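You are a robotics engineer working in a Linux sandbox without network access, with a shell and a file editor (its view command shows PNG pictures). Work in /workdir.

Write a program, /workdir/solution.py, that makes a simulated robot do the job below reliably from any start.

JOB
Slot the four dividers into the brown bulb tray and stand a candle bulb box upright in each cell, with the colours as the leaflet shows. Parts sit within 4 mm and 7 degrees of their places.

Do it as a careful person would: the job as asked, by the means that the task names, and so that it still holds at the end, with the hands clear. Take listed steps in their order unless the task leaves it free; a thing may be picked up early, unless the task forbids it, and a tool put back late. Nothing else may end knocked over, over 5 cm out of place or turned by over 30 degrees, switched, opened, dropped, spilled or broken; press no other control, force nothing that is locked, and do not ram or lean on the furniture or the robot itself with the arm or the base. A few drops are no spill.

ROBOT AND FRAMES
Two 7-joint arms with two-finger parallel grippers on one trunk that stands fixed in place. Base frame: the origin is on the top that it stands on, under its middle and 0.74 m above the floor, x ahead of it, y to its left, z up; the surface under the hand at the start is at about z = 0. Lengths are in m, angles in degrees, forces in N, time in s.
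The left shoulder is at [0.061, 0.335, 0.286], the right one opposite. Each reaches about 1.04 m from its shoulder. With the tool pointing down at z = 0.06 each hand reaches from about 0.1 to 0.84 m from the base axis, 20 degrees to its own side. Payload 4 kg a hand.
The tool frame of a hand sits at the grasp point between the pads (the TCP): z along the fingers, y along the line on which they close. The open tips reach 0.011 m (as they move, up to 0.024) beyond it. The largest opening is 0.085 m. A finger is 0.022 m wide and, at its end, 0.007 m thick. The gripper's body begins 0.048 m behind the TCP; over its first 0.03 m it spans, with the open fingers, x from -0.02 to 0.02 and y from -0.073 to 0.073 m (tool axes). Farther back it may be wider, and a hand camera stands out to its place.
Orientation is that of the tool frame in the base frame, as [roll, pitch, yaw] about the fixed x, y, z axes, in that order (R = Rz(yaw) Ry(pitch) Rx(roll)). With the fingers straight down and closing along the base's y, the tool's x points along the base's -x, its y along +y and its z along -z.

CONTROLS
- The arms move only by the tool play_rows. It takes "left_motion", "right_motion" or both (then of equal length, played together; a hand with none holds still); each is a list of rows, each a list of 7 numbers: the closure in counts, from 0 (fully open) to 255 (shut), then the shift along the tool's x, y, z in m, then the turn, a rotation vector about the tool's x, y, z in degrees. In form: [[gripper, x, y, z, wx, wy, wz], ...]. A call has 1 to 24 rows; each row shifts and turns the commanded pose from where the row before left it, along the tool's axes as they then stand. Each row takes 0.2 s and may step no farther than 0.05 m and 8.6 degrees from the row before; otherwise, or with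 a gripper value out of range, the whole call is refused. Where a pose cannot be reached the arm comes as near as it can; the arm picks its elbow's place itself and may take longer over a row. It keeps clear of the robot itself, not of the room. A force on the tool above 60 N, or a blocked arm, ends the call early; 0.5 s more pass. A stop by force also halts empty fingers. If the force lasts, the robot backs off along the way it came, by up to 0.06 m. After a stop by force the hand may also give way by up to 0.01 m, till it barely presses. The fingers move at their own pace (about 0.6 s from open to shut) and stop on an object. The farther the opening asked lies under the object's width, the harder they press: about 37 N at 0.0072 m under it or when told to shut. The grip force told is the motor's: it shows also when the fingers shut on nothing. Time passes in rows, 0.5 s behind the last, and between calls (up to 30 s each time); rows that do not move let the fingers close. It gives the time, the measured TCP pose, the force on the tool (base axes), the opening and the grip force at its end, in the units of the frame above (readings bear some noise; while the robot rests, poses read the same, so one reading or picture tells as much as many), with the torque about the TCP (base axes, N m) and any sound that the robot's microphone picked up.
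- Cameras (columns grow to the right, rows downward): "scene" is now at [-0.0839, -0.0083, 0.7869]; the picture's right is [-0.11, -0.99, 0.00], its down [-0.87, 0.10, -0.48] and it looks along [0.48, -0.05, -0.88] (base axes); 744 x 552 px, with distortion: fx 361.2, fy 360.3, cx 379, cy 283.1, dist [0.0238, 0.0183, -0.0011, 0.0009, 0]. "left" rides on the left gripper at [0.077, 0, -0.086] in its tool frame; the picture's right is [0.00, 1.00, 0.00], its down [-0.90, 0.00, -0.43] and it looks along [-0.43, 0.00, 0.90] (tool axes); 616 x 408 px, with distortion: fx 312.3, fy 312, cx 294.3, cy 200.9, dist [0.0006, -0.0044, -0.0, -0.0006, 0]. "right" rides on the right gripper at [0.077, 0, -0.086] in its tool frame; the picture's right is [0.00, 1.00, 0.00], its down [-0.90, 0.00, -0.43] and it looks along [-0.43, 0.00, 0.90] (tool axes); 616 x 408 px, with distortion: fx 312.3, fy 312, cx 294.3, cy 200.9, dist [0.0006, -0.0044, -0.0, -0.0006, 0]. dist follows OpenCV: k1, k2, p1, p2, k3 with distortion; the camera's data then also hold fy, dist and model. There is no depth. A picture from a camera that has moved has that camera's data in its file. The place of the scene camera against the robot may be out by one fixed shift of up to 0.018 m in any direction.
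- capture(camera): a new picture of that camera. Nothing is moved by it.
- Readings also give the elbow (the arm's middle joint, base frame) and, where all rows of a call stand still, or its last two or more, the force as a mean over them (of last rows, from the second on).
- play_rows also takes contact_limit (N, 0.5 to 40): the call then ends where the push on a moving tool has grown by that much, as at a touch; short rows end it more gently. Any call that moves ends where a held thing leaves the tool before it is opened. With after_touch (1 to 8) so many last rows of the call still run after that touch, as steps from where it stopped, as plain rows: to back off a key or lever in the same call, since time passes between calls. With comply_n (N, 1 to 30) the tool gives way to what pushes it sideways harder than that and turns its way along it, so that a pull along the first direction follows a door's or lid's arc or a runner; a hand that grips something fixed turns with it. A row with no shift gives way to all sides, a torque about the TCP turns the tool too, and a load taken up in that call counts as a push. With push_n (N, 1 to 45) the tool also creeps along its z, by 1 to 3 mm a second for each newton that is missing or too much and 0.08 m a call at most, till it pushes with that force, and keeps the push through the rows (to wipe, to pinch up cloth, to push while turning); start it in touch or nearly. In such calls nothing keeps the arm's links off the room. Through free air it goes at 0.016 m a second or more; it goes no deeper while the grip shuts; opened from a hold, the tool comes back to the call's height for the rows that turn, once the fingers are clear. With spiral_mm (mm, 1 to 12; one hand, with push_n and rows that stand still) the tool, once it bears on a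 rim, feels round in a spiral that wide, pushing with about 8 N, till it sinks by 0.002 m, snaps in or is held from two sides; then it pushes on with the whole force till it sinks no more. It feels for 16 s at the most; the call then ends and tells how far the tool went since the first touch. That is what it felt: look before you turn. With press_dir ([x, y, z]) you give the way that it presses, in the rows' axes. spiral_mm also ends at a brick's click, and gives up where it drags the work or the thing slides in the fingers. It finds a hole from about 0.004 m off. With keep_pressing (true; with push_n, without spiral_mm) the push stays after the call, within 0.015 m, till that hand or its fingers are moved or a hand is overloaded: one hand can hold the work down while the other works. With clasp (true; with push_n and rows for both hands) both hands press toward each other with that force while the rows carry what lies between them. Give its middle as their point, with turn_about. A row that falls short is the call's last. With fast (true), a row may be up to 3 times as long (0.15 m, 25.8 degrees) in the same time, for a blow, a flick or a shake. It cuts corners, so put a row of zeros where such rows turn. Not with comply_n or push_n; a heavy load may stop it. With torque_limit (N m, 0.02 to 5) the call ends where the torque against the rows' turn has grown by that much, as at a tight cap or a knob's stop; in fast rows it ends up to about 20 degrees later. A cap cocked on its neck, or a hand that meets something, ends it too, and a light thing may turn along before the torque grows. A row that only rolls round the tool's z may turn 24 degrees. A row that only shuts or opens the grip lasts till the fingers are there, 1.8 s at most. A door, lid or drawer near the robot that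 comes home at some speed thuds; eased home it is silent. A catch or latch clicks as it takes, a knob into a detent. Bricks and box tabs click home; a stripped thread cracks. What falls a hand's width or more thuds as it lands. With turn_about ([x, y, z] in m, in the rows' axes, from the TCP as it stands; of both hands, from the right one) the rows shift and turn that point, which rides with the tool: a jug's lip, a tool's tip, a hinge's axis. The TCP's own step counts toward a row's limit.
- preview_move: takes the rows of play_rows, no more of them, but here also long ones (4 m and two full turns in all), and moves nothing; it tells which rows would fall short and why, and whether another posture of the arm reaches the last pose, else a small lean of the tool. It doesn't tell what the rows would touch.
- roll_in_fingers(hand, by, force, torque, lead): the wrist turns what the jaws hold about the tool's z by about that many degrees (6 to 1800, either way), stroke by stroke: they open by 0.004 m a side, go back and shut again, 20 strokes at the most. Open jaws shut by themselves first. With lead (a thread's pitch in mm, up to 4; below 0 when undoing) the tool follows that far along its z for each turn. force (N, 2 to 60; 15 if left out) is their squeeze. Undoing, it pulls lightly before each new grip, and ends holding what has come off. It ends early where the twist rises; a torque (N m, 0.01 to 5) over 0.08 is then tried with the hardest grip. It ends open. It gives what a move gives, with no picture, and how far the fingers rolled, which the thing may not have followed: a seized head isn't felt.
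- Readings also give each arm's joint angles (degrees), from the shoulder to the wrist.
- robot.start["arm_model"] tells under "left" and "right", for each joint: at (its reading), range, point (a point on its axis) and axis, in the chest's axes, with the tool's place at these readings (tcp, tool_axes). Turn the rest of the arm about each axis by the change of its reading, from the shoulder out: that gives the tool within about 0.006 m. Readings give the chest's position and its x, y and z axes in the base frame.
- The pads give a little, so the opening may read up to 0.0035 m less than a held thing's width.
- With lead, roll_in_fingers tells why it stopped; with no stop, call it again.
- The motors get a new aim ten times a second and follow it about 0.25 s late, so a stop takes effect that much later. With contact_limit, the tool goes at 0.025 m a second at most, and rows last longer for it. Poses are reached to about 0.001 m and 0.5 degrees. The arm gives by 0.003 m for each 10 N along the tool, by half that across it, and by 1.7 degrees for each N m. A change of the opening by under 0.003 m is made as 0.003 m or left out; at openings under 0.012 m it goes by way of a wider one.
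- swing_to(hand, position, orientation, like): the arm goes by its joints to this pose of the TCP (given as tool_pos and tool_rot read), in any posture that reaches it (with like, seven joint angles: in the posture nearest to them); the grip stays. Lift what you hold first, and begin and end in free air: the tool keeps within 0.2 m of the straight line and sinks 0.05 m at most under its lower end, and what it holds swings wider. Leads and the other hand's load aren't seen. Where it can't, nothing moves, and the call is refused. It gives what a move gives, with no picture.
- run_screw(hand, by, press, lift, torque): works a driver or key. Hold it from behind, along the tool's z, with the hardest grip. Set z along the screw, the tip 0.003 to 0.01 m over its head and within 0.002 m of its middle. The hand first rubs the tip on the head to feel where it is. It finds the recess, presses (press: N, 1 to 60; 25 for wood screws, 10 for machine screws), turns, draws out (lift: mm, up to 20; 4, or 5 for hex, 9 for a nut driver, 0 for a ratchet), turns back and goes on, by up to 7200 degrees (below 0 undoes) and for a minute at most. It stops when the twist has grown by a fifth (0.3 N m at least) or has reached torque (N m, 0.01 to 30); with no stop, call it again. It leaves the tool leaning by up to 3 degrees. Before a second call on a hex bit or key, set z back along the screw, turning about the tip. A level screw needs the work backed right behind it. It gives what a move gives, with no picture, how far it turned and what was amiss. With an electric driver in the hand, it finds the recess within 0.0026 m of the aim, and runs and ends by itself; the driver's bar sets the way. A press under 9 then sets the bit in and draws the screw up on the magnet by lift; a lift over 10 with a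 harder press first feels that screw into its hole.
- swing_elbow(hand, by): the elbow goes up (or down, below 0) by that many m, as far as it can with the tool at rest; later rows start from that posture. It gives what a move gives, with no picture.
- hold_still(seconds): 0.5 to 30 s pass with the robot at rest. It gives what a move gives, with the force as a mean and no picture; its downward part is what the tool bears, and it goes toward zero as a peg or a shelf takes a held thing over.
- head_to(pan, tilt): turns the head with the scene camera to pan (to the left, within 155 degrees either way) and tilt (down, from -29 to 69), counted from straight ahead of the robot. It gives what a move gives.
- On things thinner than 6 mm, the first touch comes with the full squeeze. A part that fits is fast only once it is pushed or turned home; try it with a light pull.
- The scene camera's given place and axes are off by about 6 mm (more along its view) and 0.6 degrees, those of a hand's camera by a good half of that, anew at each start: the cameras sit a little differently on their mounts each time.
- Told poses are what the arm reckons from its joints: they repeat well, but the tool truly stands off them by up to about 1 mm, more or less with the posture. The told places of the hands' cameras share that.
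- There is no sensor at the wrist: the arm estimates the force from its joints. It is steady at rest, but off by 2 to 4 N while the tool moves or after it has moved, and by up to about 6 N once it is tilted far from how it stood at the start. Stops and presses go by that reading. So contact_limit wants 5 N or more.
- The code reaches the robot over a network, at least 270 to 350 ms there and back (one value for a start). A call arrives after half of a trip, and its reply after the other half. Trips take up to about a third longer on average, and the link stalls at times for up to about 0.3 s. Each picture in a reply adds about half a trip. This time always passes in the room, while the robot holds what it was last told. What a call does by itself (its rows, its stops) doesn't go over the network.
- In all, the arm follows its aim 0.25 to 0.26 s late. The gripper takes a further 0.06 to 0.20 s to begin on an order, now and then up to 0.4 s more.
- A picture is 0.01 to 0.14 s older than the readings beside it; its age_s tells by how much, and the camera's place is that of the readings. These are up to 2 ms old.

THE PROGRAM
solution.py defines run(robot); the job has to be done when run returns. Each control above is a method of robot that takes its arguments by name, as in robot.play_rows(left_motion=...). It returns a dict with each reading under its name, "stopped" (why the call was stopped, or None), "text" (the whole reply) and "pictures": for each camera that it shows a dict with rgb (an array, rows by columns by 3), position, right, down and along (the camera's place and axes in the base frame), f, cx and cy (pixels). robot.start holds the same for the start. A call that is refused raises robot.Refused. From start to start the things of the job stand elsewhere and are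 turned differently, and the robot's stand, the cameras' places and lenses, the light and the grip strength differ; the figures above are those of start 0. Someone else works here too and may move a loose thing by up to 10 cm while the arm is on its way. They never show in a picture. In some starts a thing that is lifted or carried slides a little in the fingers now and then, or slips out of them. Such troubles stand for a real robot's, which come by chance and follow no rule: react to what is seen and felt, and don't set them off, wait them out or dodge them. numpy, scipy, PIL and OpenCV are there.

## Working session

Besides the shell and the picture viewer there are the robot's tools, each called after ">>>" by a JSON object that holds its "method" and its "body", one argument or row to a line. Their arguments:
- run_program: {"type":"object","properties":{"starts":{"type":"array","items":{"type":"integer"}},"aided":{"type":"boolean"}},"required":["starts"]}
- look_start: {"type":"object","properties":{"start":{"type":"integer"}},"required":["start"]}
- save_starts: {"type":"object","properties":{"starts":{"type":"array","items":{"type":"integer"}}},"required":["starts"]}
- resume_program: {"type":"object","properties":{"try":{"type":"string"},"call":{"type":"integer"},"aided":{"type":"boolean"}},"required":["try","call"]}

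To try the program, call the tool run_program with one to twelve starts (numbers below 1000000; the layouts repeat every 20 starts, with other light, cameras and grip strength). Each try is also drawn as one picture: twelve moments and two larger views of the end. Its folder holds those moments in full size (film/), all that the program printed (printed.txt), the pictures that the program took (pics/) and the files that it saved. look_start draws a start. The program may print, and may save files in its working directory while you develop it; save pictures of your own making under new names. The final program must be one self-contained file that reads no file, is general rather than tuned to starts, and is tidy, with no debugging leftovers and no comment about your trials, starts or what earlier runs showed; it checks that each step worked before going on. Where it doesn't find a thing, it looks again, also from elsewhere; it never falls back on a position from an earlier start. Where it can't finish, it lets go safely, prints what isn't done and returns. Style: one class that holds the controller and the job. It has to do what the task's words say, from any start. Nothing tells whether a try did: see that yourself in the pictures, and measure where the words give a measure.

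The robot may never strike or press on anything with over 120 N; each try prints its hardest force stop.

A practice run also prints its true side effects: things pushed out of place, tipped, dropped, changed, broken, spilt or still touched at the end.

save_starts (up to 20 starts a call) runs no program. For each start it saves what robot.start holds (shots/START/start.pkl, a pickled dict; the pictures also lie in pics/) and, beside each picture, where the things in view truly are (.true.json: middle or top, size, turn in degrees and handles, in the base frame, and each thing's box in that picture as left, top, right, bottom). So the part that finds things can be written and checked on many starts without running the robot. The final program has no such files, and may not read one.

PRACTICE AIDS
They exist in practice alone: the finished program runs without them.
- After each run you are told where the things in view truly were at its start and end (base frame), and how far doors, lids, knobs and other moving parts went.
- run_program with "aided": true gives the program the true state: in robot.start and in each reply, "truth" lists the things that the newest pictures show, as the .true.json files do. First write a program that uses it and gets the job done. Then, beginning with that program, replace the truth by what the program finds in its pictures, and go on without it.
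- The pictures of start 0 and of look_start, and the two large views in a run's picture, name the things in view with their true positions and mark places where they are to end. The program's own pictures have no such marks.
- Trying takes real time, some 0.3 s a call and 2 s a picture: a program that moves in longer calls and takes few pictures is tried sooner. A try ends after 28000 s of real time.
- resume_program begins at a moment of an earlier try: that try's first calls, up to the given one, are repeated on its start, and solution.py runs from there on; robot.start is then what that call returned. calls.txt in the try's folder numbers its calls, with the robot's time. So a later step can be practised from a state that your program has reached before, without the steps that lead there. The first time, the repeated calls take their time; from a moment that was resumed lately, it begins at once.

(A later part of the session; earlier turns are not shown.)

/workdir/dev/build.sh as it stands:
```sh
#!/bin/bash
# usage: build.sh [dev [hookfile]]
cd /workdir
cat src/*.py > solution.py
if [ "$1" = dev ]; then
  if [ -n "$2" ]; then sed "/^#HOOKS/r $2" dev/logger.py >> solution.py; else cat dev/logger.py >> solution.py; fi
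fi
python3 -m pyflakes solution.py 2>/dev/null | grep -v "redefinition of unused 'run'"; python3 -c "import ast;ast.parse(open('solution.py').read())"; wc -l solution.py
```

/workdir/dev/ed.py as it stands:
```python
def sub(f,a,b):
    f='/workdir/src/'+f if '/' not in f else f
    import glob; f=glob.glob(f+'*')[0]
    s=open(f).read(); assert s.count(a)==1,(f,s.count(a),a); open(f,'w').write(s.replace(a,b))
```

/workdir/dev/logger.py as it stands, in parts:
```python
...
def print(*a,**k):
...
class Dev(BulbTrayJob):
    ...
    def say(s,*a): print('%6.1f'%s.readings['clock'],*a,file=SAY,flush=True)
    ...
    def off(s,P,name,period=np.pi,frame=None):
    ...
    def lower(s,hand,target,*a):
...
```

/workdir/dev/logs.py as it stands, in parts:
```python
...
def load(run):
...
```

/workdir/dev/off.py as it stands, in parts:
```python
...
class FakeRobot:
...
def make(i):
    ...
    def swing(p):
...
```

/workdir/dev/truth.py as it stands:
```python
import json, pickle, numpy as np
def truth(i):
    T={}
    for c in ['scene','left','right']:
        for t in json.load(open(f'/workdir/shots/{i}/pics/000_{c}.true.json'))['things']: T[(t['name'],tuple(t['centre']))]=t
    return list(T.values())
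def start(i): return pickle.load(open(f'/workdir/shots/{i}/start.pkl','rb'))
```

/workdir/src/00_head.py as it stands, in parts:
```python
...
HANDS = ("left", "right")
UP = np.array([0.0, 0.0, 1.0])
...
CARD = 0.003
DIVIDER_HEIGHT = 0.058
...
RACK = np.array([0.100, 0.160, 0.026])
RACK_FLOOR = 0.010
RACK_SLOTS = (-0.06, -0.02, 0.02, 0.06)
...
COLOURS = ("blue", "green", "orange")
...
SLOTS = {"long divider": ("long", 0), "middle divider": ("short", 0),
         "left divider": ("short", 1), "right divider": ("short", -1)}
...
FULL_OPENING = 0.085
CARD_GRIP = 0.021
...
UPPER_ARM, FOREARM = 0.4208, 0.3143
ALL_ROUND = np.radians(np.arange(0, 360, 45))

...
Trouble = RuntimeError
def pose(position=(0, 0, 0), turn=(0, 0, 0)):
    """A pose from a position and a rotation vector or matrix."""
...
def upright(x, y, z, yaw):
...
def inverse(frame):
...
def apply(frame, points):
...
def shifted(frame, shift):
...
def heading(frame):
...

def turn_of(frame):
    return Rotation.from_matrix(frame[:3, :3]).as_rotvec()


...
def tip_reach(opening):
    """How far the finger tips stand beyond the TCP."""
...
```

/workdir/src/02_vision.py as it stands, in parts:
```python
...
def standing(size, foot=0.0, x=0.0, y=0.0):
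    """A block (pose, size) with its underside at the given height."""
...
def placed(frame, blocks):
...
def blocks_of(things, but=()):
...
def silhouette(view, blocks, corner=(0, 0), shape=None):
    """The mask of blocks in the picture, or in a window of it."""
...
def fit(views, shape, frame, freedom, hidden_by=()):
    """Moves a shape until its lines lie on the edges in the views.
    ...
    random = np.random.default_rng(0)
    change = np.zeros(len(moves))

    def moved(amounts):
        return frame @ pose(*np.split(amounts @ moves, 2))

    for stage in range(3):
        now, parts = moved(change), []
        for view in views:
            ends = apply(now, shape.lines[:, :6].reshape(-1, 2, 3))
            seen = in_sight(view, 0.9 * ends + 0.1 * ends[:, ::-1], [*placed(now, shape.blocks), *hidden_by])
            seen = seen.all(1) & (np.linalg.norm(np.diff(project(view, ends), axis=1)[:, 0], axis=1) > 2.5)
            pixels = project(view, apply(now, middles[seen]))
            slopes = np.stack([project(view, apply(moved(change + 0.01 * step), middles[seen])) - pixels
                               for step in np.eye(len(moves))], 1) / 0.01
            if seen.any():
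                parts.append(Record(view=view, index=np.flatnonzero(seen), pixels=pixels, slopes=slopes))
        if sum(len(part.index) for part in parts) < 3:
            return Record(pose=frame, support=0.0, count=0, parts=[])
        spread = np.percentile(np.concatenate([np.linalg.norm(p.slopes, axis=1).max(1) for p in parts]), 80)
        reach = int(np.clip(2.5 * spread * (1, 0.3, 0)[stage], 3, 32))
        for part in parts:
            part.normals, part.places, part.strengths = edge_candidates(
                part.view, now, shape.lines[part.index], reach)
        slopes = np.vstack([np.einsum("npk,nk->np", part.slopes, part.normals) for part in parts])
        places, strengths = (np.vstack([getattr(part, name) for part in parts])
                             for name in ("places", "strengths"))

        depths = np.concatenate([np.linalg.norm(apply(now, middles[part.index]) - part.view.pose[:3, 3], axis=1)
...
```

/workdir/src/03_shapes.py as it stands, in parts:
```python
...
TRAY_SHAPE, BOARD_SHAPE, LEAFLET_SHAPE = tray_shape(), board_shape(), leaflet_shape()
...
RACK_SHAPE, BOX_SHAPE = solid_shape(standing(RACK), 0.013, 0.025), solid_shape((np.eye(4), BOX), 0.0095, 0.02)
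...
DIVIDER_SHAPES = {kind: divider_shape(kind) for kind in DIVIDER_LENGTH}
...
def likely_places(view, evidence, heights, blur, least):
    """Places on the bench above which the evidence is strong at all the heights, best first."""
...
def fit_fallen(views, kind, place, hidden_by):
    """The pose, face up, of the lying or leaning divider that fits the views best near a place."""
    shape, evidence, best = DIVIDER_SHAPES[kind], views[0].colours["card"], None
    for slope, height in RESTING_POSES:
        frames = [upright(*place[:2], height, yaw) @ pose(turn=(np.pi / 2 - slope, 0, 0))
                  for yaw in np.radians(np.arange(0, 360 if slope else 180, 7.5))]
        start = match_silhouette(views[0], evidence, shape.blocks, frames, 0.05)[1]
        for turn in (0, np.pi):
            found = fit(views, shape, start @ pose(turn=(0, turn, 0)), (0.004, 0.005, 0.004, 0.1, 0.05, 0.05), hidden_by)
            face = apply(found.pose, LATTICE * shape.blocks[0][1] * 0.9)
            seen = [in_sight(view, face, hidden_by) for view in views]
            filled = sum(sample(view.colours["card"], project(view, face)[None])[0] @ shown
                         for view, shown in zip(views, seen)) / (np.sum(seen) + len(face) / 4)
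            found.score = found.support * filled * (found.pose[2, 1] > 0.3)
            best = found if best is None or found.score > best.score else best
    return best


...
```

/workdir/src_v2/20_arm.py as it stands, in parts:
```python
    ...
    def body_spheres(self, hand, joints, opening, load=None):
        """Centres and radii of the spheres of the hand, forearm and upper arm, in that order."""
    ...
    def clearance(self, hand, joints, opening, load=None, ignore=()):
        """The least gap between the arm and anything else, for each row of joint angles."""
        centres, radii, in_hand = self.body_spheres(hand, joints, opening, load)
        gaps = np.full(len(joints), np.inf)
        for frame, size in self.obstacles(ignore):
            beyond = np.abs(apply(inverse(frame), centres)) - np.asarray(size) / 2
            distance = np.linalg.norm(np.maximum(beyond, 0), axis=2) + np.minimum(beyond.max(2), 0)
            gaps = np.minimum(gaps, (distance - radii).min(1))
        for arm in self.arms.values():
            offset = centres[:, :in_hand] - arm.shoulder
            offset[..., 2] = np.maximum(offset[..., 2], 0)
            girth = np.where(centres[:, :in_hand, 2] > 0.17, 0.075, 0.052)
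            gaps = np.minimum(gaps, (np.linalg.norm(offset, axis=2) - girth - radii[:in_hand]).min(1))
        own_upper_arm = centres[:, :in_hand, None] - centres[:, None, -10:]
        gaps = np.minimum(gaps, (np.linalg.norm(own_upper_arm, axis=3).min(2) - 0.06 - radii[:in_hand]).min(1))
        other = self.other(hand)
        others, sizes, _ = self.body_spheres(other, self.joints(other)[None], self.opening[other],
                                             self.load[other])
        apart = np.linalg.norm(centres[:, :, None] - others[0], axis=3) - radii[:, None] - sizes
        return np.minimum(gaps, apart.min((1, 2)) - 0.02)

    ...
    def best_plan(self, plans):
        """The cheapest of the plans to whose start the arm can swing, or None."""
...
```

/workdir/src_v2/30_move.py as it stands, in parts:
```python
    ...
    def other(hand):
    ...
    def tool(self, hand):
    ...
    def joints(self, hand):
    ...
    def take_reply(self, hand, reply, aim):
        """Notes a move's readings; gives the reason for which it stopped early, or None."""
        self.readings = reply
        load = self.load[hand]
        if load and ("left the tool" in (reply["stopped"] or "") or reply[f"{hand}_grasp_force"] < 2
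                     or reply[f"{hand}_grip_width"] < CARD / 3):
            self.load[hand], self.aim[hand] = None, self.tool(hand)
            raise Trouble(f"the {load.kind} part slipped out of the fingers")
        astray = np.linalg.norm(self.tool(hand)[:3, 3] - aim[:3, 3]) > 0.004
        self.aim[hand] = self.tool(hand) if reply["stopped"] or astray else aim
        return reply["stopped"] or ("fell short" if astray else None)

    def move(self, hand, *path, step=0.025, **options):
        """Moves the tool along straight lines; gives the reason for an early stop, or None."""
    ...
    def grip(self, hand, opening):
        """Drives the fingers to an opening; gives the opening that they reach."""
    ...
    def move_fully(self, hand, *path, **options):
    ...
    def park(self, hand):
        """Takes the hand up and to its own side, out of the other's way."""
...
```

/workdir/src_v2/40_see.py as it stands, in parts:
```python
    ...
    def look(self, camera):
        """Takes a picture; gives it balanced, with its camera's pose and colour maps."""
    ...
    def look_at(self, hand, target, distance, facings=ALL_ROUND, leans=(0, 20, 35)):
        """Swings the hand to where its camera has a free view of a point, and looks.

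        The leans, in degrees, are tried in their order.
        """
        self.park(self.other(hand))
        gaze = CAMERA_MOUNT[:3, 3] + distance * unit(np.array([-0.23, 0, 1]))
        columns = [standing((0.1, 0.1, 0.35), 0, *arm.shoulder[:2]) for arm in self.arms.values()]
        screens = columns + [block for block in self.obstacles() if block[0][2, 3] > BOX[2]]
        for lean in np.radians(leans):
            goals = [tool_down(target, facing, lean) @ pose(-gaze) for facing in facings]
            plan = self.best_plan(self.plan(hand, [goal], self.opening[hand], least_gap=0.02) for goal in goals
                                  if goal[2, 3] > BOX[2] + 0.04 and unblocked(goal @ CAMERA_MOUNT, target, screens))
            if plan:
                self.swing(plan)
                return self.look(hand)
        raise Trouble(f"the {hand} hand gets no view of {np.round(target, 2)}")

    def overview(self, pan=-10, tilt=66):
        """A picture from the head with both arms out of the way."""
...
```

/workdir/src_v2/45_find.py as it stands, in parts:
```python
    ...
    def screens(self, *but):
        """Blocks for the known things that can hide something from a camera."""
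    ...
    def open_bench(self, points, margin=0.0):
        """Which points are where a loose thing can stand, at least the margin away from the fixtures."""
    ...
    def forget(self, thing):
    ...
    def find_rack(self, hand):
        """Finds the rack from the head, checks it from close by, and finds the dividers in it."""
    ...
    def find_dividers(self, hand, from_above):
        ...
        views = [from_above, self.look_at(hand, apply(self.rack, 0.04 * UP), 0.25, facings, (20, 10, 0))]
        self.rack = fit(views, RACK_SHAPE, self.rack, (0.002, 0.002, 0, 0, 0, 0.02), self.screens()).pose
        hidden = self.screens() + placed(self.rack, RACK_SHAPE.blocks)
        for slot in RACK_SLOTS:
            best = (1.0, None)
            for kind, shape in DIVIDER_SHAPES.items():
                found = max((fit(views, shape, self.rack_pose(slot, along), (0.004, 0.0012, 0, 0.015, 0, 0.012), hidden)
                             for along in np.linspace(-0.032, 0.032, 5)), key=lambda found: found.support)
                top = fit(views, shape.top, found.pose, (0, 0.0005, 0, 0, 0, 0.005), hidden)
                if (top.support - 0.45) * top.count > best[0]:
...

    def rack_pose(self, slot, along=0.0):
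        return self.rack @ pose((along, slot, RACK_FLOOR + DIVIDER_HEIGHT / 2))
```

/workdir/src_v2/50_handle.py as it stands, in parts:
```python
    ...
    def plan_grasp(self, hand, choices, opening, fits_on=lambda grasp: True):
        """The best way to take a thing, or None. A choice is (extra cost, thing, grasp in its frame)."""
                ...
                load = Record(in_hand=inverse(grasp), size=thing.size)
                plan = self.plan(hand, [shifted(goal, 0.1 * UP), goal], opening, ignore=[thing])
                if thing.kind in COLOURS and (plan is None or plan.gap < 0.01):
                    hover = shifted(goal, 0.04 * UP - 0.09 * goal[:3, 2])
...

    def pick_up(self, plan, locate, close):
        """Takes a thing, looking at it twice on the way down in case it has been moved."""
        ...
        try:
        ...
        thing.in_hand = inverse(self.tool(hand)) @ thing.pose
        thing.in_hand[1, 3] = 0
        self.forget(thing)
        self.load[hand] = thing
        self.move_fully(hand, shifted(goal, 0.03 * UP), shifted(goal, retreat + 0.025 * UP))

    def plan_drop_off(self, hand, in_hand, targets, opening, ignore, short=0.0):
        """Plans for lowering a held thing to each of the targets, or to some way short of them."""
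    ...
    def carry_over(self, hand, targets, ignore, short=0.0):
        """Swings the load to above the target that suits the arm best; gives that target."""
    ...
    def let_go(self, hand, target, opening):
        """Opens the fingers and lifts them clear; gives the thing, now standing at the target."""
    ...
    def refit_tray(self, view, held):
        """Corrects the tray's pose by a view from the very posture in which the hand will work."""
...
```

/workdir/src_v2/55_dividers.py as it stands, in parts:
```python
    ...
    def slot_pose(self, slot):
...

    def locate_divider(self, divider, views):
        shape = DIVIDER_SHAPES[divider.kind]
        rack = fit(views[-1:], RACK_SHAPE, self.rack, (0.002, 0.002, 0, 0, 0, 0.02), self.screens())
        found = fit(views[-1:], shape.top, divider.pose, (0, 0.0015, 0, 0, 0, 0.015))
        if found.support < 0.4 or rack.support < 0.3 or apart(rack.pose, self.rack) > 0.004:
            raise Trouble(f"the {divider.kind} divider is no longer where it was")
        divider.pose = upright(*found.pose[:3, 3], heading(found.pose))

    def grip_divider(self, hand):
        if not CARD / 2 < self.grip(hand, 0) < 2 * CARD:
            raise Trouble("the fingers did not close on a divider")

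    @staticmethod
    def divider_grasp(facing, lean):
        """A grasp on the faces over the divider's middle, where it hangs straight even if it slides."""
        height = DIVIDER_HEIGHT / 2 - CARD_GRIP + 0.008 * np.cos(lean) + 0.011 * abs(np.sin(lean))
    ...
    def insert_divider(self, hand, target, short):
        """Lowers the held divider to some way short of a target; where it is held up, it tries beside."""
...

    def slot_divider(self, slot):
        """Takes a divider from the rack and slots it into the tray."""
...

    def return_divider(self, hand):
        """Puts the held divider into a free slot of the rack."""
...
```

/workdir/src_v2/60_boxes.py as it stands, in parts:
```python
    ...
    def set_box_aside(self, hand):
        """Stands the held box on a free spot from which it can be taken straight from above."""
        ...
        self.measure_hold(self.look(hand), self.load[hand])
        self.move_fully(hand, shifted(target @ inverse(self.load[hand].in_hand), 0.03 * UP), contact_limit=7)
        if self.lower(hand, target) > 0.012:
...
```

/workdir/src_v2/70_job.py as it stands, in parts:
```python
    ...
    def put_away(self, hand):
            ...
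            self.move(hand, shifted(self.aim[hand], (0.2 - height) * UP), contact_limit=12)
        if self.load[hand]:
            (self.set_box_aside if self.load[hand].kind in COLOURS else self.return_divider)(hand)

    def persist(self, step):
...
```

```bash
cd /workdir; python3 - <<'E'
exec(open('/workdir/dev/ed.py').read())
sub('03','''            found.score = found.support * filled * (found.pose[2, 1] > 0.3)
            best = found if best is None or found.score > best.score else best
    return best
''','''            fits.append(Record(kind=kind, pose=found.pose, size=shape.size, count=found.count,
                               score=found.support * filled * (found.pose[2, 1] > 0.4)))
    return max(fits, key=lambda divider: divider.score)
''')
sub('03','''shape, evidence, best = DIVIDER_SHAPES[kind], views[0].colours["card"], None''','''shape, evidence, fits = DIVIDER_SHAPES[kind], views[0].colours["card"], []''')
sub('03','''"""The pose, face up, of the lying or leaning divider that fits the views best near a place."""''','''"""The lying or leaning divider that fits the views best near a place; its y axis points upwards."""''')
sub('00','''def turn_of(''','''def has_fallen(divider):
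    return divider.pose[2, 2] < 0.93


def turn_of(''')
sub('20','''        others, sizes, _ = self.body_spheres(other, self.joints(other)[None], self.opening[other],
                                             self.load[other])
        apart = np.linalg.norm(centres[:, :, None] - others[0], axis=3) - radii[:, None] - sizes
        return np.minimum(gaps, apart.min((1, 2)) - 0.02)''','''        others, sizes, _ = self.body_spheres(other, self.joints(other)[None], self.opening[other])
        between = np.linalg.norm(centres[:, :, None] - others[0], axis=3) - radii[:, None] - sizes
        return np.minimum(gaps, between.min((1, 2)) - (0 if self.load[other] else 0.02))''')
sub('45','''        self.rack = fit(views, RACK_SHAPE, self.rack, (0.002, 0.002, 0, 0, 0, 0.02), self.screens()).pose
        hidden = self.screens() + placed(self.rack, RACK_SHAPE.blocks)
        for slot in RACK_SLOTS:
            best = (1.0, None)
            for kind, shape in DIVIDER_SHAPES.items():
                found = max((fit(views, shape, self.rack_pose(slot, along), (0.004, 0.0012, 0, 0.015, 0, 0.012), hidden)
                             for along in np.linspace(-0.032, 0.032, 5)), key=lambda found: found.support)
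''','''        for view in views:
            self.find_fallen(hand, view)
        self.rack = fit(views, RACK_SHAPE, self.rack, (0.002, 0.002, 0, 0, 0, 0.02), self.screens()).pose
        hidden, kinds = self.screens() + placed(self.rack, RACK_SHAPE.blocks), self.missing_dividers()
        for slot in RACK_SLOTS:
            best = (1.0, None)
            for kind in kinds:
                shape = DIVIDER_SHAPES[kind]
                starts = [self.rack_pose(slot, along, tilt) for along in np.linspace(-0.032, 0.032, 5)
                          for tilt in (0, -0.1, 0.1)]
                found = max((fit(views, shape, start, (0.004, 0.0012, 0, 0.015, 0, 0.012), hidden)
                             for start in starts), key=lambda found: found.support)
''')
sub('45','''    def rack_pose(self, slot, along=0.0):
        return self.rack @ pose((along, slot, RACK_FLOOR + DIVIDER_HEIGHT / 2))''','''    def rack_pose(self, slot, along=0.0, tilt=0.0):
        return self.rack @ pose((along, slot, RACK_FLOOR), (tilt, 0, 0)) @ pose(DIVIDER_HEIGHT / 2 * UP)

    def missing_dividers(self):
        """The kinds of the dividers that are neither in the tray nor known to be anywhere else."""
        wanted = Counter(kind for slot, (kind, _) in SLOTS.items() if slot not in self.seated)
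        return wanted - Counter(divider.kind for divider in self.dividers)

    def find_fallen(self, hand, view):
        """Looks closely at the pale patches that a view shows near the rack and the tray."""
        tried = []
        for _ in range(3):
            hidden = blocks_of([*self.boxes, *self.dividers]) + placed(self.leaflet, LEAFLET_SHAPE.blocks) + tried
            evidence = view.colours["card"] * (1 - silhouette(view, hidden)) * (view.nearness == 0)
            places = [place for place in likely_places(view, evidence, [0.025], 0.015, 0.4)
                      if min(apart(pose(place), frame) for frame in (self.rack, self.tray)) < 0.22]
            if not places or not self.missing_dividers():
                return
            tried.append(standing((0.1, 0.1, 0.05), 0, *places[0][:2]))
            with contextlib.suppress(Trouble):
                views = [self.look_at(hand, places[0] + 0.025 * UP, 0.25, facings, (0, 15, -12))
                         for facings in (ALL_ROUND[:3], ALL_ROUND[4:7])]
                found = max((fit_fallen(views, kind, places[0], self.screens()) for kind in self.missing_dividers()),
                            key=lambda divider: divider.score * divider.count)
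                if found.score > 0.33 and all(apart(found.pose, other.pose) > 0.02 for other in self.dividers):
                    self.dividers.append(found)''')
sub('50','''        self.park(self.other(hand))
        self.grip(hand, opening)
        best = None''','''        if not self.load[self.other(hand)]:
            self.park(self.other(hand))
        self.grip(hand, opening)
        best = None''')
sub('50','''                plan = self.plan(hand, [shifted(goal, 0.1 * UP), goal], opening, ignore=[thing])
''','''                away = -goal[:3, 2] if has_fallen(thing) else UP
                plan = self.plan(hand, [shifted(goal, 0.1 * away), goal], opening, ignore=[thing])
''')
sub('00','''def has_fallen(divider):
    return divider.pose[2, 2] < 0.93''','''def is_tilted(thing):
    return thing.pose[2, 2] < 0.93''')
sub('50','has_fallen(thing)','is_tilted(thing)')
sub('50','''        thing.in_hand[1, 3] = 0
        self.forget(thing)
        self.load[hand] = thing
        self.move_fully(hand, shifted(goal, 0.03 * UP), shifted(goal, retreat + 0.025 * UP))''','''        thing.in_hand[1, 3] = 0
        self.forget(thing)
        self.load[hand] = thing
        self.move_fully(hand, shifted(self.aim[hand], 0.03 * UP), shifted(goal, retreat + 0.025 * UP))''')
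sub('50','''        load = self.load[hand]
        plan = self.best_plan(self.plan_drop_off(''','''        load = self.load[hand]
        self.park(self.other(hand))
        plan = self.best_plan(self.plan_drop_off(''')
s=open('/workdir/src/55_dividers.py').read()
a=s.index('    def locate_divider'); b=s.index('    def grip_divider')
s=s[:a]+'''    def locate_divider(self, divider, views):
        """Corrects a divider's pose sideways by the flutes on its top."""
        found = fit(views[-1:], DIVIDER_SHAPES[divider.kind].top, divider.pose, (0, 0.0015, 0, 0, 0, 0.015))
        if found.support < 0.4:
            raise Trouble(f"the {divider.kind} divider is no longer where it was")
        divider.pose = found.pose

    def locate_in_rack(self, divider, views):
        rack = fit(views[-1:], RACK_SHAPE, self.rack, (0.002, 0.002, 0, 0, 0, 0.02), self.screens())
        if rack.support < 0.3 or apart(rack.pose, self.rack) > 0.004:
            raise Trouble("the rack is no longer where it was")
        self.locate_divider(divider, views)
        divider.pose = upright(*apply(divider.pose, (0, 0, 0.01)) - 0.01 * UP, heading(divider.pose))

'''+s[b:]
a=s.index('    def slot_divider'); b=s.index('    def return_divider')
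s=s[:a]+'''    def face_grasps(self, dividers):
        return [(abs(lean) / 10, divider, self.divider_grasp(facing, np.radians(lean)))
                for divider in dividers for facing in (0, np.pi) for lean in (0, 15, -15, 25, -25, 35, -35)]

    def take_divider(self, kind, fits_on):
        """Takes a divider by its faces, a fallen one before any that stands; gives the hand."""
        if not any(divider.kind == kind for divider in self.dividers):
            self.find_rack("left")
        if not any(divider.kind == kind for divider in self.dividers):
            self.find_fallen("left", self.overview())
        dividers = [divider for divider in self.dividers if divider.kind == kind]
        for hand, divider in itertools.product(HANDS, filter(is_tilted, dividers)):
            if self.pinch_fallen(hand, divider):
                return self.hand_over(hand)
        choices = self.face_grasps([divider for divider in dividers if not is_tilted(divider)])
        for hand in HANDS:
            plan = self.plan_grasp(hand, choices, 0.02, lambda grasp: fits_on(hand, grasp))
            if plan:
                self.pick_up(plan, self.locate_in_rack, self.grip_divider)
                return hand
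        raise Trouble(f"no {kind} divider can be taken")

    def slot_divider(self, slot):
        """Takes a divider and slots it into the tray."""
        kind = SLOTS[slot][0]
        targets = [self.slot_pose(slot) @ upright(0, 0, 0, turn) for turn in (0, np.pi)]
        ignore = ["tray", *self.seated.values()]
        # The fingers stop just above the long divider; a short one drops the rest of the way.
        short = CARD_GRIP + 0.0015 if kind == "short" else -0.003
        hand = self.take_divider(
            kind, lambda hand, grasp: self.plan_drop_off(hand, inverse(grasp), targets, 0.014, ignore, short))
        target = self.carry_over(hand, targets, ignore, short)
        target = self.refit_tray(self.look(hand), self.load[hand]) @ target
        self.seated[slot] = self.insert_divider(hand, target, short)

'''+s[b:]
open('/workdir/src/55_dividers.py','w').write(s)
open('/workdir/src/57_fallen.py','w').write('''
    # ------------------------------------------------------------------ a fallen divider

    def locate_fallen(self, divider, views):
        found = fit(views, DIVIDER_SHAPES[divider.kind], divider.pose, (0.0015, 0.0015, 0.0015, 0.03, 0.02, 0.02),
                    self.screens(divider))
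        if found.support < 0.35:
            raise Trouble(f"the {divider.kind} divider is no longer where it was")
        divider.pose = found.pose

    def pinch(self, hand, width):
        """Feels down to what a divider lies on and closes lightly; if that misses, it tries beside."""
        start, opening = self.aim[hand], self.opening[hand]
        for aside in (0, 0.0015, -0.0015):
            if self.move(hand, start @ pose((0, aside, 0)), start @ pose((0, aside, 0.012)),
                         step=0.001, contact_limit=5):
                self.move(hand, self.aim[hand] @ pose((tip_reach(opening) - tip_reach(width) + 0.0005) * UP))
            if self.grip(hand, width - 0.004) > width - 0.003 and self.readings[f"{hand}_grasp_force"] > 5:
                return
            self.grip(hand, opening)
            self.move_fully(hand, start)
        raise Trouble("the fingers did not close on the fallen divider")

    def pinch_fallen(self, hand, divider):
        """Lifts a short divider by its ends, or the long one across one end; gives whether it can."""
        slope = np.arctan2(divider.pose[2, 2], divider.pose[2, 1])
        onto_face = pose(turn=[(0, 1, 0), (0, 0, -1), (-1, 0, 0)])
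        if divider.kind == "short":
            holds = [(abs(tilt - slope), pose(turn=(tilt, 0, 0)) @ onto_face, 0)
                     for tilt in np.minimum((slope, slope / 2, 0), 0.25)]
        else:
            tilt = slope * (divider.pose[2, 3] < RACK[2])
            holds = [(0, pose((along, 0, 0), (tilt, 0, 0)) @ onto_face @ upright(0, 0, 0, turn), abs(np.sin(tilt)))
                     for along in (-0.068, 0.068) for turn in (np.pi / 2, -np.pi / 2)]
        width = np.abs(holds[0][1][:3, 1]) @ divider.size
        opening = min(width + 0.01, FULL_OPENING)
        choices = [(cost, divider, hold @ pose((skew * DIVIDER_HEIGHT / 2 - tip_reach(opening) - 0.004) * UP))
                   for cost, hold, skew in holds]
        plan = self.plan_grasp(hand, choices, opening)
        if plan:
            self.pick_up(plan, self.locate_fallen, lambda hand: self.pinch(hand, width))
            self.dividers = []
        return bool(plan)

    def hand_over(self, giver):
        """Holds a pinched divider out to the other hand, which takes it by its faces; gives that hand."""
        taker, held = self.other(giver), self.load[giver]

        def take_over(hand):
            self.grip_divider(hand)
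            self.load[giver] = None
            self.grip(giver, FULL_OPENING)
            self.move_fully(giver, self.aim[giver] @ pose(-0.07 * UP))

        tilt = np.arctan2(-held.in_hand[2, 1], -held.in_hand[2, 2]) / 2
        for x, y, z, yaw in MEETING_PLACES:
            side = 1 if giver == "left" else -1
            goal = upright(x, side * y, z, side * yaw + np.pi * (side < 0)) @ pose(turn=(tilt, 0, 0))
            plan = self.best_plan([self.plan(giver, [goal @ inverse(held.in_hand)], self.opening[giver], held)])
            if plan:
                self.swing(plan)
                offered = Record(kind=held.kind, pose=self.tool(giver) @ held.in_hand, size=held.size)
                self.locate_fallen(offered, [self.look(giver)])
                plan = self.plan_grasp(taker, self.face_grasps([offered]), 0.02)
            if plan:
                self.pick_up(plan, self.locate_divider, take_over)
                return taker
        raise Trouble("the hands find no place to meet")
''')
sub('00','''ALL_ROUND =''','''MEETING_PLACES = [(0.3, 0.0, 0.2, 0.0)]
ALL_ROUND =''')
E
cat > dev/t4.py <<'E'
exec(open('/workdir/dev/off.py').read())
onto=pose(turn=[(0, 1, 0), (0, 0, -1), (-1, 0, 0)])
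H={}
for t in (0.25,0,-0.3,-0.6): H['s%.2f'%t]=('short',pose(turn=(t,0,0))@onto@pose((0,0,-tip_reach(.082)+(0.001 if t==0 else 0.008))),.082)
for t in (0,-0.55,0.55):
  for al in (-.068,.068):
    for tu in (1,-1): H['l%.1f%+d%+d'%(t,np.sign(al),tu)]=('long',pose((al,0,0),(t,0,0))@onto@upright(0,0,0,tu*np.pi/2)@pose((0,0,-tip_reach(.056)+0.029*abs(np.sin(t))+0.002)),.058*np.cos(t))
import sys
s=make(int(sys.argv[1])); s.grip=lambda h,o:s.opening.__setitem__(h,o); s.dividers=[]
for pl in eval(sys.argv[2]):
  for giver in sys.argv[3:]:
    taker=s.other(giver); o=[]
    for k,(kind,g,w) in H.items():
        s.load={h:None for h in HANDS}
        for h in HANDS: s.park(h)
        held=Record(kind=kind,size=DIVIDER_SHAPES[kind].size,in_hand=inverse(g)); s.load[giver]=held; s.opening[giver]=w
        tilt=np.arctan2(-held.in_hand[2,1],-held.in_hand[2,2])/2; x,y,z,yaw=pl; side=1 if giver=='left' else -1
        goal=upright(x,side*y,z,side*yaw+np.pi*(side<0))@pose(turn=(tilt,0,0))
        p=s.best_plan([s.plan(giver,[goal@g],w,held)])
        if not p: o.append('A'); continue
        s.swing(p); off=Record(kind=kind,pose=goal,size=held.size); q=s.plan_grasp(taker,s.face_grasps([off]),0.02)
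        o.append('%.0f/%.0f'%(q.gap*1000,np.degrees(np.arccos(min(1,-q.grasp[2,2])))) if q else 'B')
    print(pl,giver,*o,flush=True)
E
python3 dev/t4.py 6 "[(x,y,z,0) for x in (0.28,0.36) for y in (-0.05,0.05) for z in (0.2,0.28)]" left
```

```text
(0.28, -0.05, 0.2, 0) left 4/0 28/0 29/0 31/15 37/0 37/0 37/0 37/0 A A 35/15 35/15 10/0 12/0 12/0 10/0
(0.28, -0.05, 0.28, 0) left 4/0 28/0 29/0 31/0 37/0 37/0 37/0 37/0 A A 42/0 42/0 10/0 12/0 12/0 10/0
(0.28, 0.05, 0.2, 0) left 4/0 28/0 A A A A 37/0 37/0 A A 35/15 35/15 10/0 12/0 12/0 10/0
(0.28, 0.05, 0.28, 0) left 4/0 28/0 29/0 31/0 37/0 37/0 37/0 37/0 A A 42/0 42/0 10/0 12/0 12/0 10/0
(0.36, -0.05, 0.2, 0) left 4/0 28/0 29/0 31/0 37/0 37/0 37/0 37/0 42/0 42/0 42/0 42/0 10/0 12/0 12/0 10/0
(0.36, -0.05, 0.28, 0) left 4/0 28/0 29/0 31/0 37/0 37/0 37/0 37/0 42/0 42/0 42/0 42/0 10/0 12/0 12/0 10/0
(0.36, 0.05, 0.2, 0) left 4/0 28/0 29/0 31/0 37/0 37/0 37/0 37/0 A A 42/0 42/0 10/0 12/0 12/0 10/0
(0.36, 0.05, 0.28, 0) left 4/0 28/0 29/0 31/0 37/0 37/0 37/0 37/0 42/0 42/0 42/0 42/0 10/0 12/0 12/0 10/0
```

```bash
cd /workdir; sed -i 's/for t in (0.25,0,/for t in (0.15,0,/; s/upright(x,side\*y,z/upright(x,y,z/' dev/t4.py; (python3 dev/t4.py 6 "[(x,y,z,0) for x in (0.36,0.42) for y in (0.12,0.2) for z in (0.22,0.28)]" left right > v/o1.txt &  python3 dev/t4.py 0 "[(x,y,z,0) for x in (0.36,0.42) for y in (0.12,0.2) for z in (0.22,0.28)]" left > v/o2.txt; wait); cat v/o1.txt v/o2.txt; python3 - <<'E'
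exec(open('/workdir/dev/off.py').read())
for i in range(20):
    s=make(i); print(i,'rack',s.rack[:2,3],round(np.degrees(heading(s.rack))),'tray',s.tray[:2,3],'leaf',None if s.leaflet is None else s.leaflet[:2,3])
E
```

```text
(0.36, 0.12, 0.22, 0) left 13/0 28/0 29/0 31/0 37/0 37/0 37/0 37/0 42/0 42/0 42/0 42/0 10/0 12/0 12/0 10/0
(0.36, 0.12, 0.22, 0) right 13/0 28/0 29/0 31/0 37/0 37/0 37/0 37/0 42/0 42/0 42/0 42/0 10/0 12/0 12/0 10/0
(0.36, 0.12, 0.28, 0) left 13/0 28/0 29/0 31/0 37/0 37/0 37/0 37/0 42/0 42/0 42/0 42/0 10/0 12/0 12/0 10/0
(0.36, 0.12, 0.28, 0) right 13/0 28/0 29/0 31/0 37/0 37/0 37/0 37/0 42/0 42/0 42/0 42/0 10/0 12/0 12/0 10/0
(0.36, 0.2, 0.22, 0) left 13/0 28/0 29/0 31/0 37/0 37/0 37/0 37/0 42/0 42/0 42/0 42/0 10/0 12/0 12/0 10/0
(0.36, 0.2, 0.22, 0) right 13/0 28/0 29/0 31/0 37/0 37/0 37/0 37/0 42/0 42/0 42/0 42/0 10/0 12/0 12/0 10/0
(0.36, 0.2, 0.28, 0) left 13/0 28/0 29/0 31/0 37/0 37/0 37/0 37/0 42/0 42/0 42/0 42/0 10/0 12/0 12/0 10/0
(0.36, 0.2, 0.28, 0) right 13/0 28/0 29/0 31/0 37/0 37/0 37/0 37/0 42/0 42/0 42/0 42/0 10/0 12/0 12/0 10/0
(0.42, 0.12, 0.22, 0) left 13/0 28/0 29/0 31/0 37/0 37/0 37/0 37/0 42/0 42/0 42/0 42/0 10/0 12/0 12/0 10/0
(0.42, 0.12, 0.22, 0) right 13/0 28/0 29/0 31/0 37/0 37/0 37/0 37/0 42/0 42/0 42/0 42/0 10/0 12/0 12/0 10/0
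(0.42, 0.12, 0.28, 0) left 13/0 28/0 29/0 31/0 37/0 37/0 37/0 37/0 42/0 42/0 42/0 42/0 10/0 12/0 12/0 10/0
(0.42, 0.12, 0.28, 0) right 13/0 28/0 29/0 31/0 37/0 37/0 37/0 37/0 42/0 42/0 42/0 42/0 10/0 12/0 12/0 10/0
(0.42, 0.2, 0.22, 0) left 13/0 28/0 29/0 31/0 37/0 37/0 37/0 37/0 42/0 42/0 42/0 42/0 10/0 12/0 12/0 10/0
(0.42, 0.2, 0.22, 0) right 13/0 28/0 29/0 31/0 37/0 37/0 37/0 37/0 42/0 42/0 42/0 42/0 10/0 12/0 12/0 10/0
(0.42, 0.2, 0.28, 0) left 13/0 28/0 29/0 31/0 37/0 37/0 37/0 37/0 42/0 42/0 42/0 42/0 10/0 12/0 12/0 10/0
(0.42, 0.2, 0.28, 0) right 13/0 28/0 29/0 31/0 37/0 37/0 37/0 37/0 42/0 42/0 42/0 42/0 10/0 12/0 12/0 10/0
(0.36, 0.12, 0.22, 0) left 13/0 28/0 29/0 31/0 37/0 37/0 37/0 37/0 42/0 42/0 42/0 42/0 10/0 12/0 12/0 10/0
(0.36, 0.12, 0.28, 0) left 13/0 28/0 29/0 31/0 37/0 37/0 37/0 37/0 42/0 42/0 42/0 42/0 10/0 12/0 12/0 10/0
(0.36, 0.2, 0.22, 0) left 13/0 28/0 29/0 31/0 37/0 37/0 37/0 37/0 42/0 42/0 42/0 42/0 10/0 12/0 12/0 10/0
(0.36, 0.2, 0.28, 0) left 13/0 28/0 29/0 31/0 37/0 37/0 37/0 37/0 42/0 42/0 42/0 42/0 10/0 12/0 12/0 10/0
(0.42, 0.12, 0.22, 0) left 13/0 28/0 29/0 31/0 37/0 37/0 37/0 37/0 42/0 42/0 A 42/0 10/0 12/0 12/0 10/0
(0.42, 0.12, 0.28, 0) left 13/0 28/0 29/0 31/0 37/0 37/0 37/0 37/0 42/0 42/0 42/0 42/0 10/0 12/0 12/0 10/0
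(0.42, 0.2, 0.22, 0) left 13/0 28/0 29/0 31/0 37/0 37/0 37/0 37/0 42/0 42/0 A 42/0 10/0 12/0 12/0 10/0
(0.42, 0.2, 0.28, 0) left 13/0 28/0 29/0 31/0 37/0 37/0 37/0 37/0 42/0 42/0 42/0 42/0 10/0 12/0 12/0 10/0
0 rack [0.31 0.22] -110 tray [ 0.34 -0.01] leaf [0.46 0.05]
1 rack [0.35 0.24] -100 tray [0.29 0.04] leaf [0.46 0.06]
2 rack [0.26 0.13] -75 tray [ 0.29 -0.1 ] leaf [ 0.41 -0.02]
3 rack [0.29 0.12] -74 tray [ 0.34 -0.1 ] leaf [ 0.48 -0.04]
4 rack [0.22 0.26] -87 tray [ 0.34 -0.01] leaf [0.5  0.02]
5 rack [0.22 0.13] -72 tray [ 0.34 -0.06] leaf [ 0.51 -0.1 ]
6 rack [0.31 0.18] -58 tray [ 0.34 -0.06] leaf [ 0.51 -0.01]
7 rack [0.33 0.16] -68 tray [ 0.34 -0.1 ] leaf [ 0.51 -0.07]Traceback (most recent call last):
  File "<stdin>", line 3, in <module>
TypeError: 'NoneType' object is not subscriptable
```

```bash
cd /workdir; python3 - <<'E'
exec(open('/workdir/dev/ed.py').read())
sub('00','MEETING_PLACES = [(0.3, 0.0, 0.2, 0.0)]','MEETING_PLACES = ((0.35, 0.17, 0.24), (0.3, 0.05, 0.28), (0.38, -0.05, 0.28))')
sub('57','''        for x, y, z, yaw in MEETING_PLACES:
            side = 1 if giver == "left" else -1
            goal = upright(x, side * y, z, side * yaw + np.pi * (side < 0)) @ pose(turn=(tilt, 0, 0))
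''','''        for place in MEETING_PLACES:
            goal = upright(*place, np.pi * (giver == "right")) @ pose(turn=(tilt, 0, 0))
''')
sub('57','0), 0.25)]','0), 0.15)]')
sub('60','''0.03 * UP), contact_limit=7)''','''0.03 * UP), contact_limit=10)''')
sub('70','''        if self.load[hand]:
            (self.set_box_aside if self.load[hand].kind in COLOURS else self.return_divider)(hand)
''','''        load = self.load[hand]
        if load and load.kind in COLOURS:
            self.set_box_aside(hand)
        elif load and self.opening[hand] < 2 * CARD:
            self.return_divider(hand)
        elif load:
            self.lower(hand, self.carry_over(hand, [load.pose], ["rack"], 0.01))
            self.let_go(hand, load.pose, FULL_OPENING)
''')
E
cat > dev/h_drop.py <<'E'
    dropped=set(); rng=None
    def take_divider(s,kind,f):
        n=len(s.seated); hand=super().take_divider(kind,f)
        if s.rng is None: Dev.rng=np.random.default_rng(int(abs(s.tray[1,3])*1e7))
        if n in s.dropped: return hand
        s.dropped.add(n); d=s.load[hand]; r=s.rng; base=d.pose@inverse(d.in_hand); off=r.choice([-1,1])*r.uniform(0.003,0.006)*d.pose[:3,1]; h=r.uniform(0.045,0.085)
        if r.random()<0.2:
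            o=[v for a in ALL_ROUND for v in [0.16*np.array([np.cos(a),np.sin(a),0])] if s.open_bench(s.rack[:3,3]+v,0.08) and (s.rack[:3,3]+v)[1]<0.3 and (s.rack[:3,3]+v)[0]>0.15]
            if o: off=s.rack[:3,3]+o[r.integers(len(o))]-d.pose[:3,3]*[1,1,0]; s.move(hand,shifted(base,0.125*UP+off))
        s.move(hand,shifted(base,h*UP+off)); s.load[hand]=None; s.grip(hand,0.014); s.move(hand,shifted(s.aim[hand],0.08*UP)); s.look(hand)
        s.say('NOTE drop',kind,[(apply(inverse(s.rack),t['centre']).round(3).tolist(),t['tilt']) for t in s.truth if ' divider' in t['name'] and t['tilt']>3])
        raise Trouble('DROPPED')
    def find_fallen(s,*a):
        n=len(s.dividers); k=len(s.log); super().find_fallen(*a)
        if len(s.log)>k: s.say('  fallen search',len(s.log)-k,[(d.kind,round(d.score,2),s.off(d.pose,' divider')) for d in s.dividers[n:]])
    def locate_fallen(s,d,V):
        try: super().locate_fallen(d,V)
        finally: s.say('   locate',s.off(d.pose,' divider',frame=d.pose),'#',V[-1].n)
    def pinch(s,hand,w):
        try: super().pinch(hand,w)
        finally: s.say('   pinch %.4f'%w,s.opening[hand],s.readings[hand+'_grasp_force'],'tip z %.4f'%apply(s.tool(hand),tip_reach(w)*UP)[2])
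    def read_leaflet(s,v): s.pattern={}
    def fill_cells(s): s.overview()
E
sed -i 's/^            lean/&/; s/s.off(plan.thing.pose,plan.thing.kind+. .,np.pi\/2,plan.thing.pose@plan.grasp)/&/' dev/logger.py; dev/build.sh dev dev/h_drop.py
```

```text
1797 solution.py
```

>>> {"method": "run_program", "body": {
  "starts": [46,42],
  "aided": true
}}

```text
start 46: the program ran to its end; ended at 398 s after 146 calls; force stops 0; side effects: none; picture: runs/017_start46/film.png
truly, at the start (base frame, m): long divider middle [0.362, 0.216, 0.039], turned -58.0 degrees; short divider middle [0.26, 0.153, 0.039], turned -58.0 degrees; short divider middle [0.294, 0.174, 0.039], turned -58.0 degrees; short divider middle [0.328, 0.195, 0.039], turned -58.0 degrees; green candle bulb box middle [0.307, -0.329, 0.05], turned 2.0 degrees; blue candle bulb box middle [0.503, -0.266, 0.05], turned 35.0 degrees; blue candle bulb box middle [0.183, -0.39, 0.05], turned 4.0 degrees; orange candle bulb box middle [0.388, -0.202, 0.05], turned -10.0 degrees; orange candle bulb box middle [0.294, -0.498, 0.05], turned -59.0 degrees; blue candle bulb box middle [0.511, -0.344, 0.05], turned 58.0 degrees; blue candle bulb box middle [0.185, -0.115, 0.05], turned -66.0 degrees; green candle bulb box middle [0.187, 0.013, 0.05], turned 173.0 degrees; brown bulb tray middle [0.34, -0.055, 0.04], turned -90.0 degrees; divider rack middle [0.311, 0.185, 0.013], turned -58.0 degrees; bulb tray leaflet middle [0.608, -0.011, 0.133], turned -91.0 degrees
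truly, at the end (base frame, m): long divider middle [0.172, 0.198, 0.002], turned -66.0 degrees; short divider middle [0.26, 0.153, 0.039], turned -58.0 degrees; short divider middle [0.294, 0.174, 0.039], turned -58.0 degrees; short divider middle [0.328, 0.195, 0.039], turned -58.0 degrees; green candle bulb box middle [0.307, -0.329, 0.05], turned 2.0 degrees; blue candle bulb box middle [0.503, -0.266, 0.05], turned 35.0 degrees; blue candle bulb box middle [0.183, -0.39, 0.05], turned 4.0 degrees; orange candle bulb box middle [0.388, -0.202, 0.05], turned -10.0 degrees; orange candle bulb box middle [0.294, -0.498, 0.05], turned -59.0 degrees; blue candle bulb box middle [0.511, -0.344, 0.05], turned 58.0 degrees; blue candle bulb box middle [0.185, -0.115, 0.05], turned -66.0 degrees; green candle bulb box middle [0.187, 0.013, 0.05], turned 173.0 degrees; blue tape roll middle [0.262, 0.435, 0.024], turned -90.0 degrees; black thumb nut middle [0.357, 0.431, 0.008], turned -90.0 degrees; black thumb nut middle [0.357, 0.498, 0.008], turned -90.0 degrees; grip shell middle [0.465, 0.424, 0.009], turned 0.0 degrees
Trying again: DROPPED
Trying again: no long divider can be taken
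Trying again: no long divider can be taken
Trying again: no long divider can be taken
Trying again: no long divider can be taken
Stopped: no long divider can be taken. Not done: long divider, middle divider, left divider, right divider, box 1 of the back row,
cpu 42 pictures 48 clock 398.2

start 42: the program ran to its end; ended at 425 s after 162 calls; force stops 0; side effects: none; picture: runs/017_start42/film.png
truly, at the start (base frame, m): long divider middle [0.313, 0.149, 0.039], turned -75.0 degrees; short divider middle [0.197, 0.118, 0.039], turned -75.0 degrees; short divider middle [0.236, 0.128, 0.039], turned -75.0 degrees; short divider middle [0.274, 0.139, 0.039], turned -75.0 degrees; green candle bulb box middle [0.315, -0.373, 0.05], turned -21.0 degrees; blue candle bulb box middle [0.086, -0.216, 0.05], turned -22.0 degrees; blue candle bulb box middle [0.277, -0.273, 0.05], turned 77.0 degrees; orange candle bulb box middle [0.503, -0.342, 0.05], turned 168.0 degrees; orange candle bulb box middle [0.142, -0.41, 0.05], turned -165.0 degrees; blue candle bulb box middle [0.343, -0.306, 0.05], turned 167.0 degrees; blue candle bulb box middle [0.441, -0.55, 0.05], turned -14.0 degrees; green candle bulb box middle [0.154, -0.161, 0.05], turned -109.0 degrees; bulb tray leaflet middle [0.511, -0.028, 0.133], turned -95.0 degrees; brown bulb tray middle [0.29, -0.105, 0.04], turned -90.0 degrees; divider rack middle [0.255, 0.133, 0.013], turned -75.0 degrees; grip shell middle [0.415, 0.374, 0.009], turned 0.0 degrees
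truly, at the end (base frame, m): long divider middle [0.31, 0.148, 0.055], turned -76.0 degrees; short divider middle [0.197, 0.118, 0.039], turned -75.0 degrees; short divider middle [0.236, 0.128, 0.039], turned -75.0 degrees; short divider middle [0.274, 0.139, 0.039], turned -75.0 degrees; green candle bulb box middle [0.315, -0.373, 0.05], turned -21.0 degrees; blue candle bulb box middle [0.086, -0.216, 0.05], turned -22.0 degrees; blue candle bulb box middle [0.277, -0.273, 0.05], turned 77.0 degrees; orange candle bulb box middle [0.503, -0.342, 0.05], turned 168.0 degrees; orange candle bulb box middle [0.142, -0.41, 0.05], turned -165.0 degrees; blue candle bulb box middle [0.343, -0.306, 0.05], turned 167.0 degrees; blue candle bulb box middle [0.441, -0.55, 0.05], turned -14.0 degrees; green candle bulb box middle [0.154, -0.161, 0.05], turned -109.0 degrees; black thumb nut middle [0.307, 0.381, 0.008], turned -90.0 degrees; blue tape roll middle [0.212, 0.385, 0.024], turned -90.0 degrees; black thumb nut middle [0.307, 0.448, 0.008], turned -90.0 degrees; grip shell middle [0.415, 0.374, 0.009], turned 0.0 degrees
Trying again: the long part slipped out of the fingers
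Trying again: DROPPED
Trying again: no long divider can be taken
Trying again: no long divider can be taken
Trying again: no long divider can be taken
Stopped: no long divider can be taken. Not done: long divider, middle divider, left divider, right divider, box 1 of the back row,
cpu 60 pictures 62 clock 425.2
```

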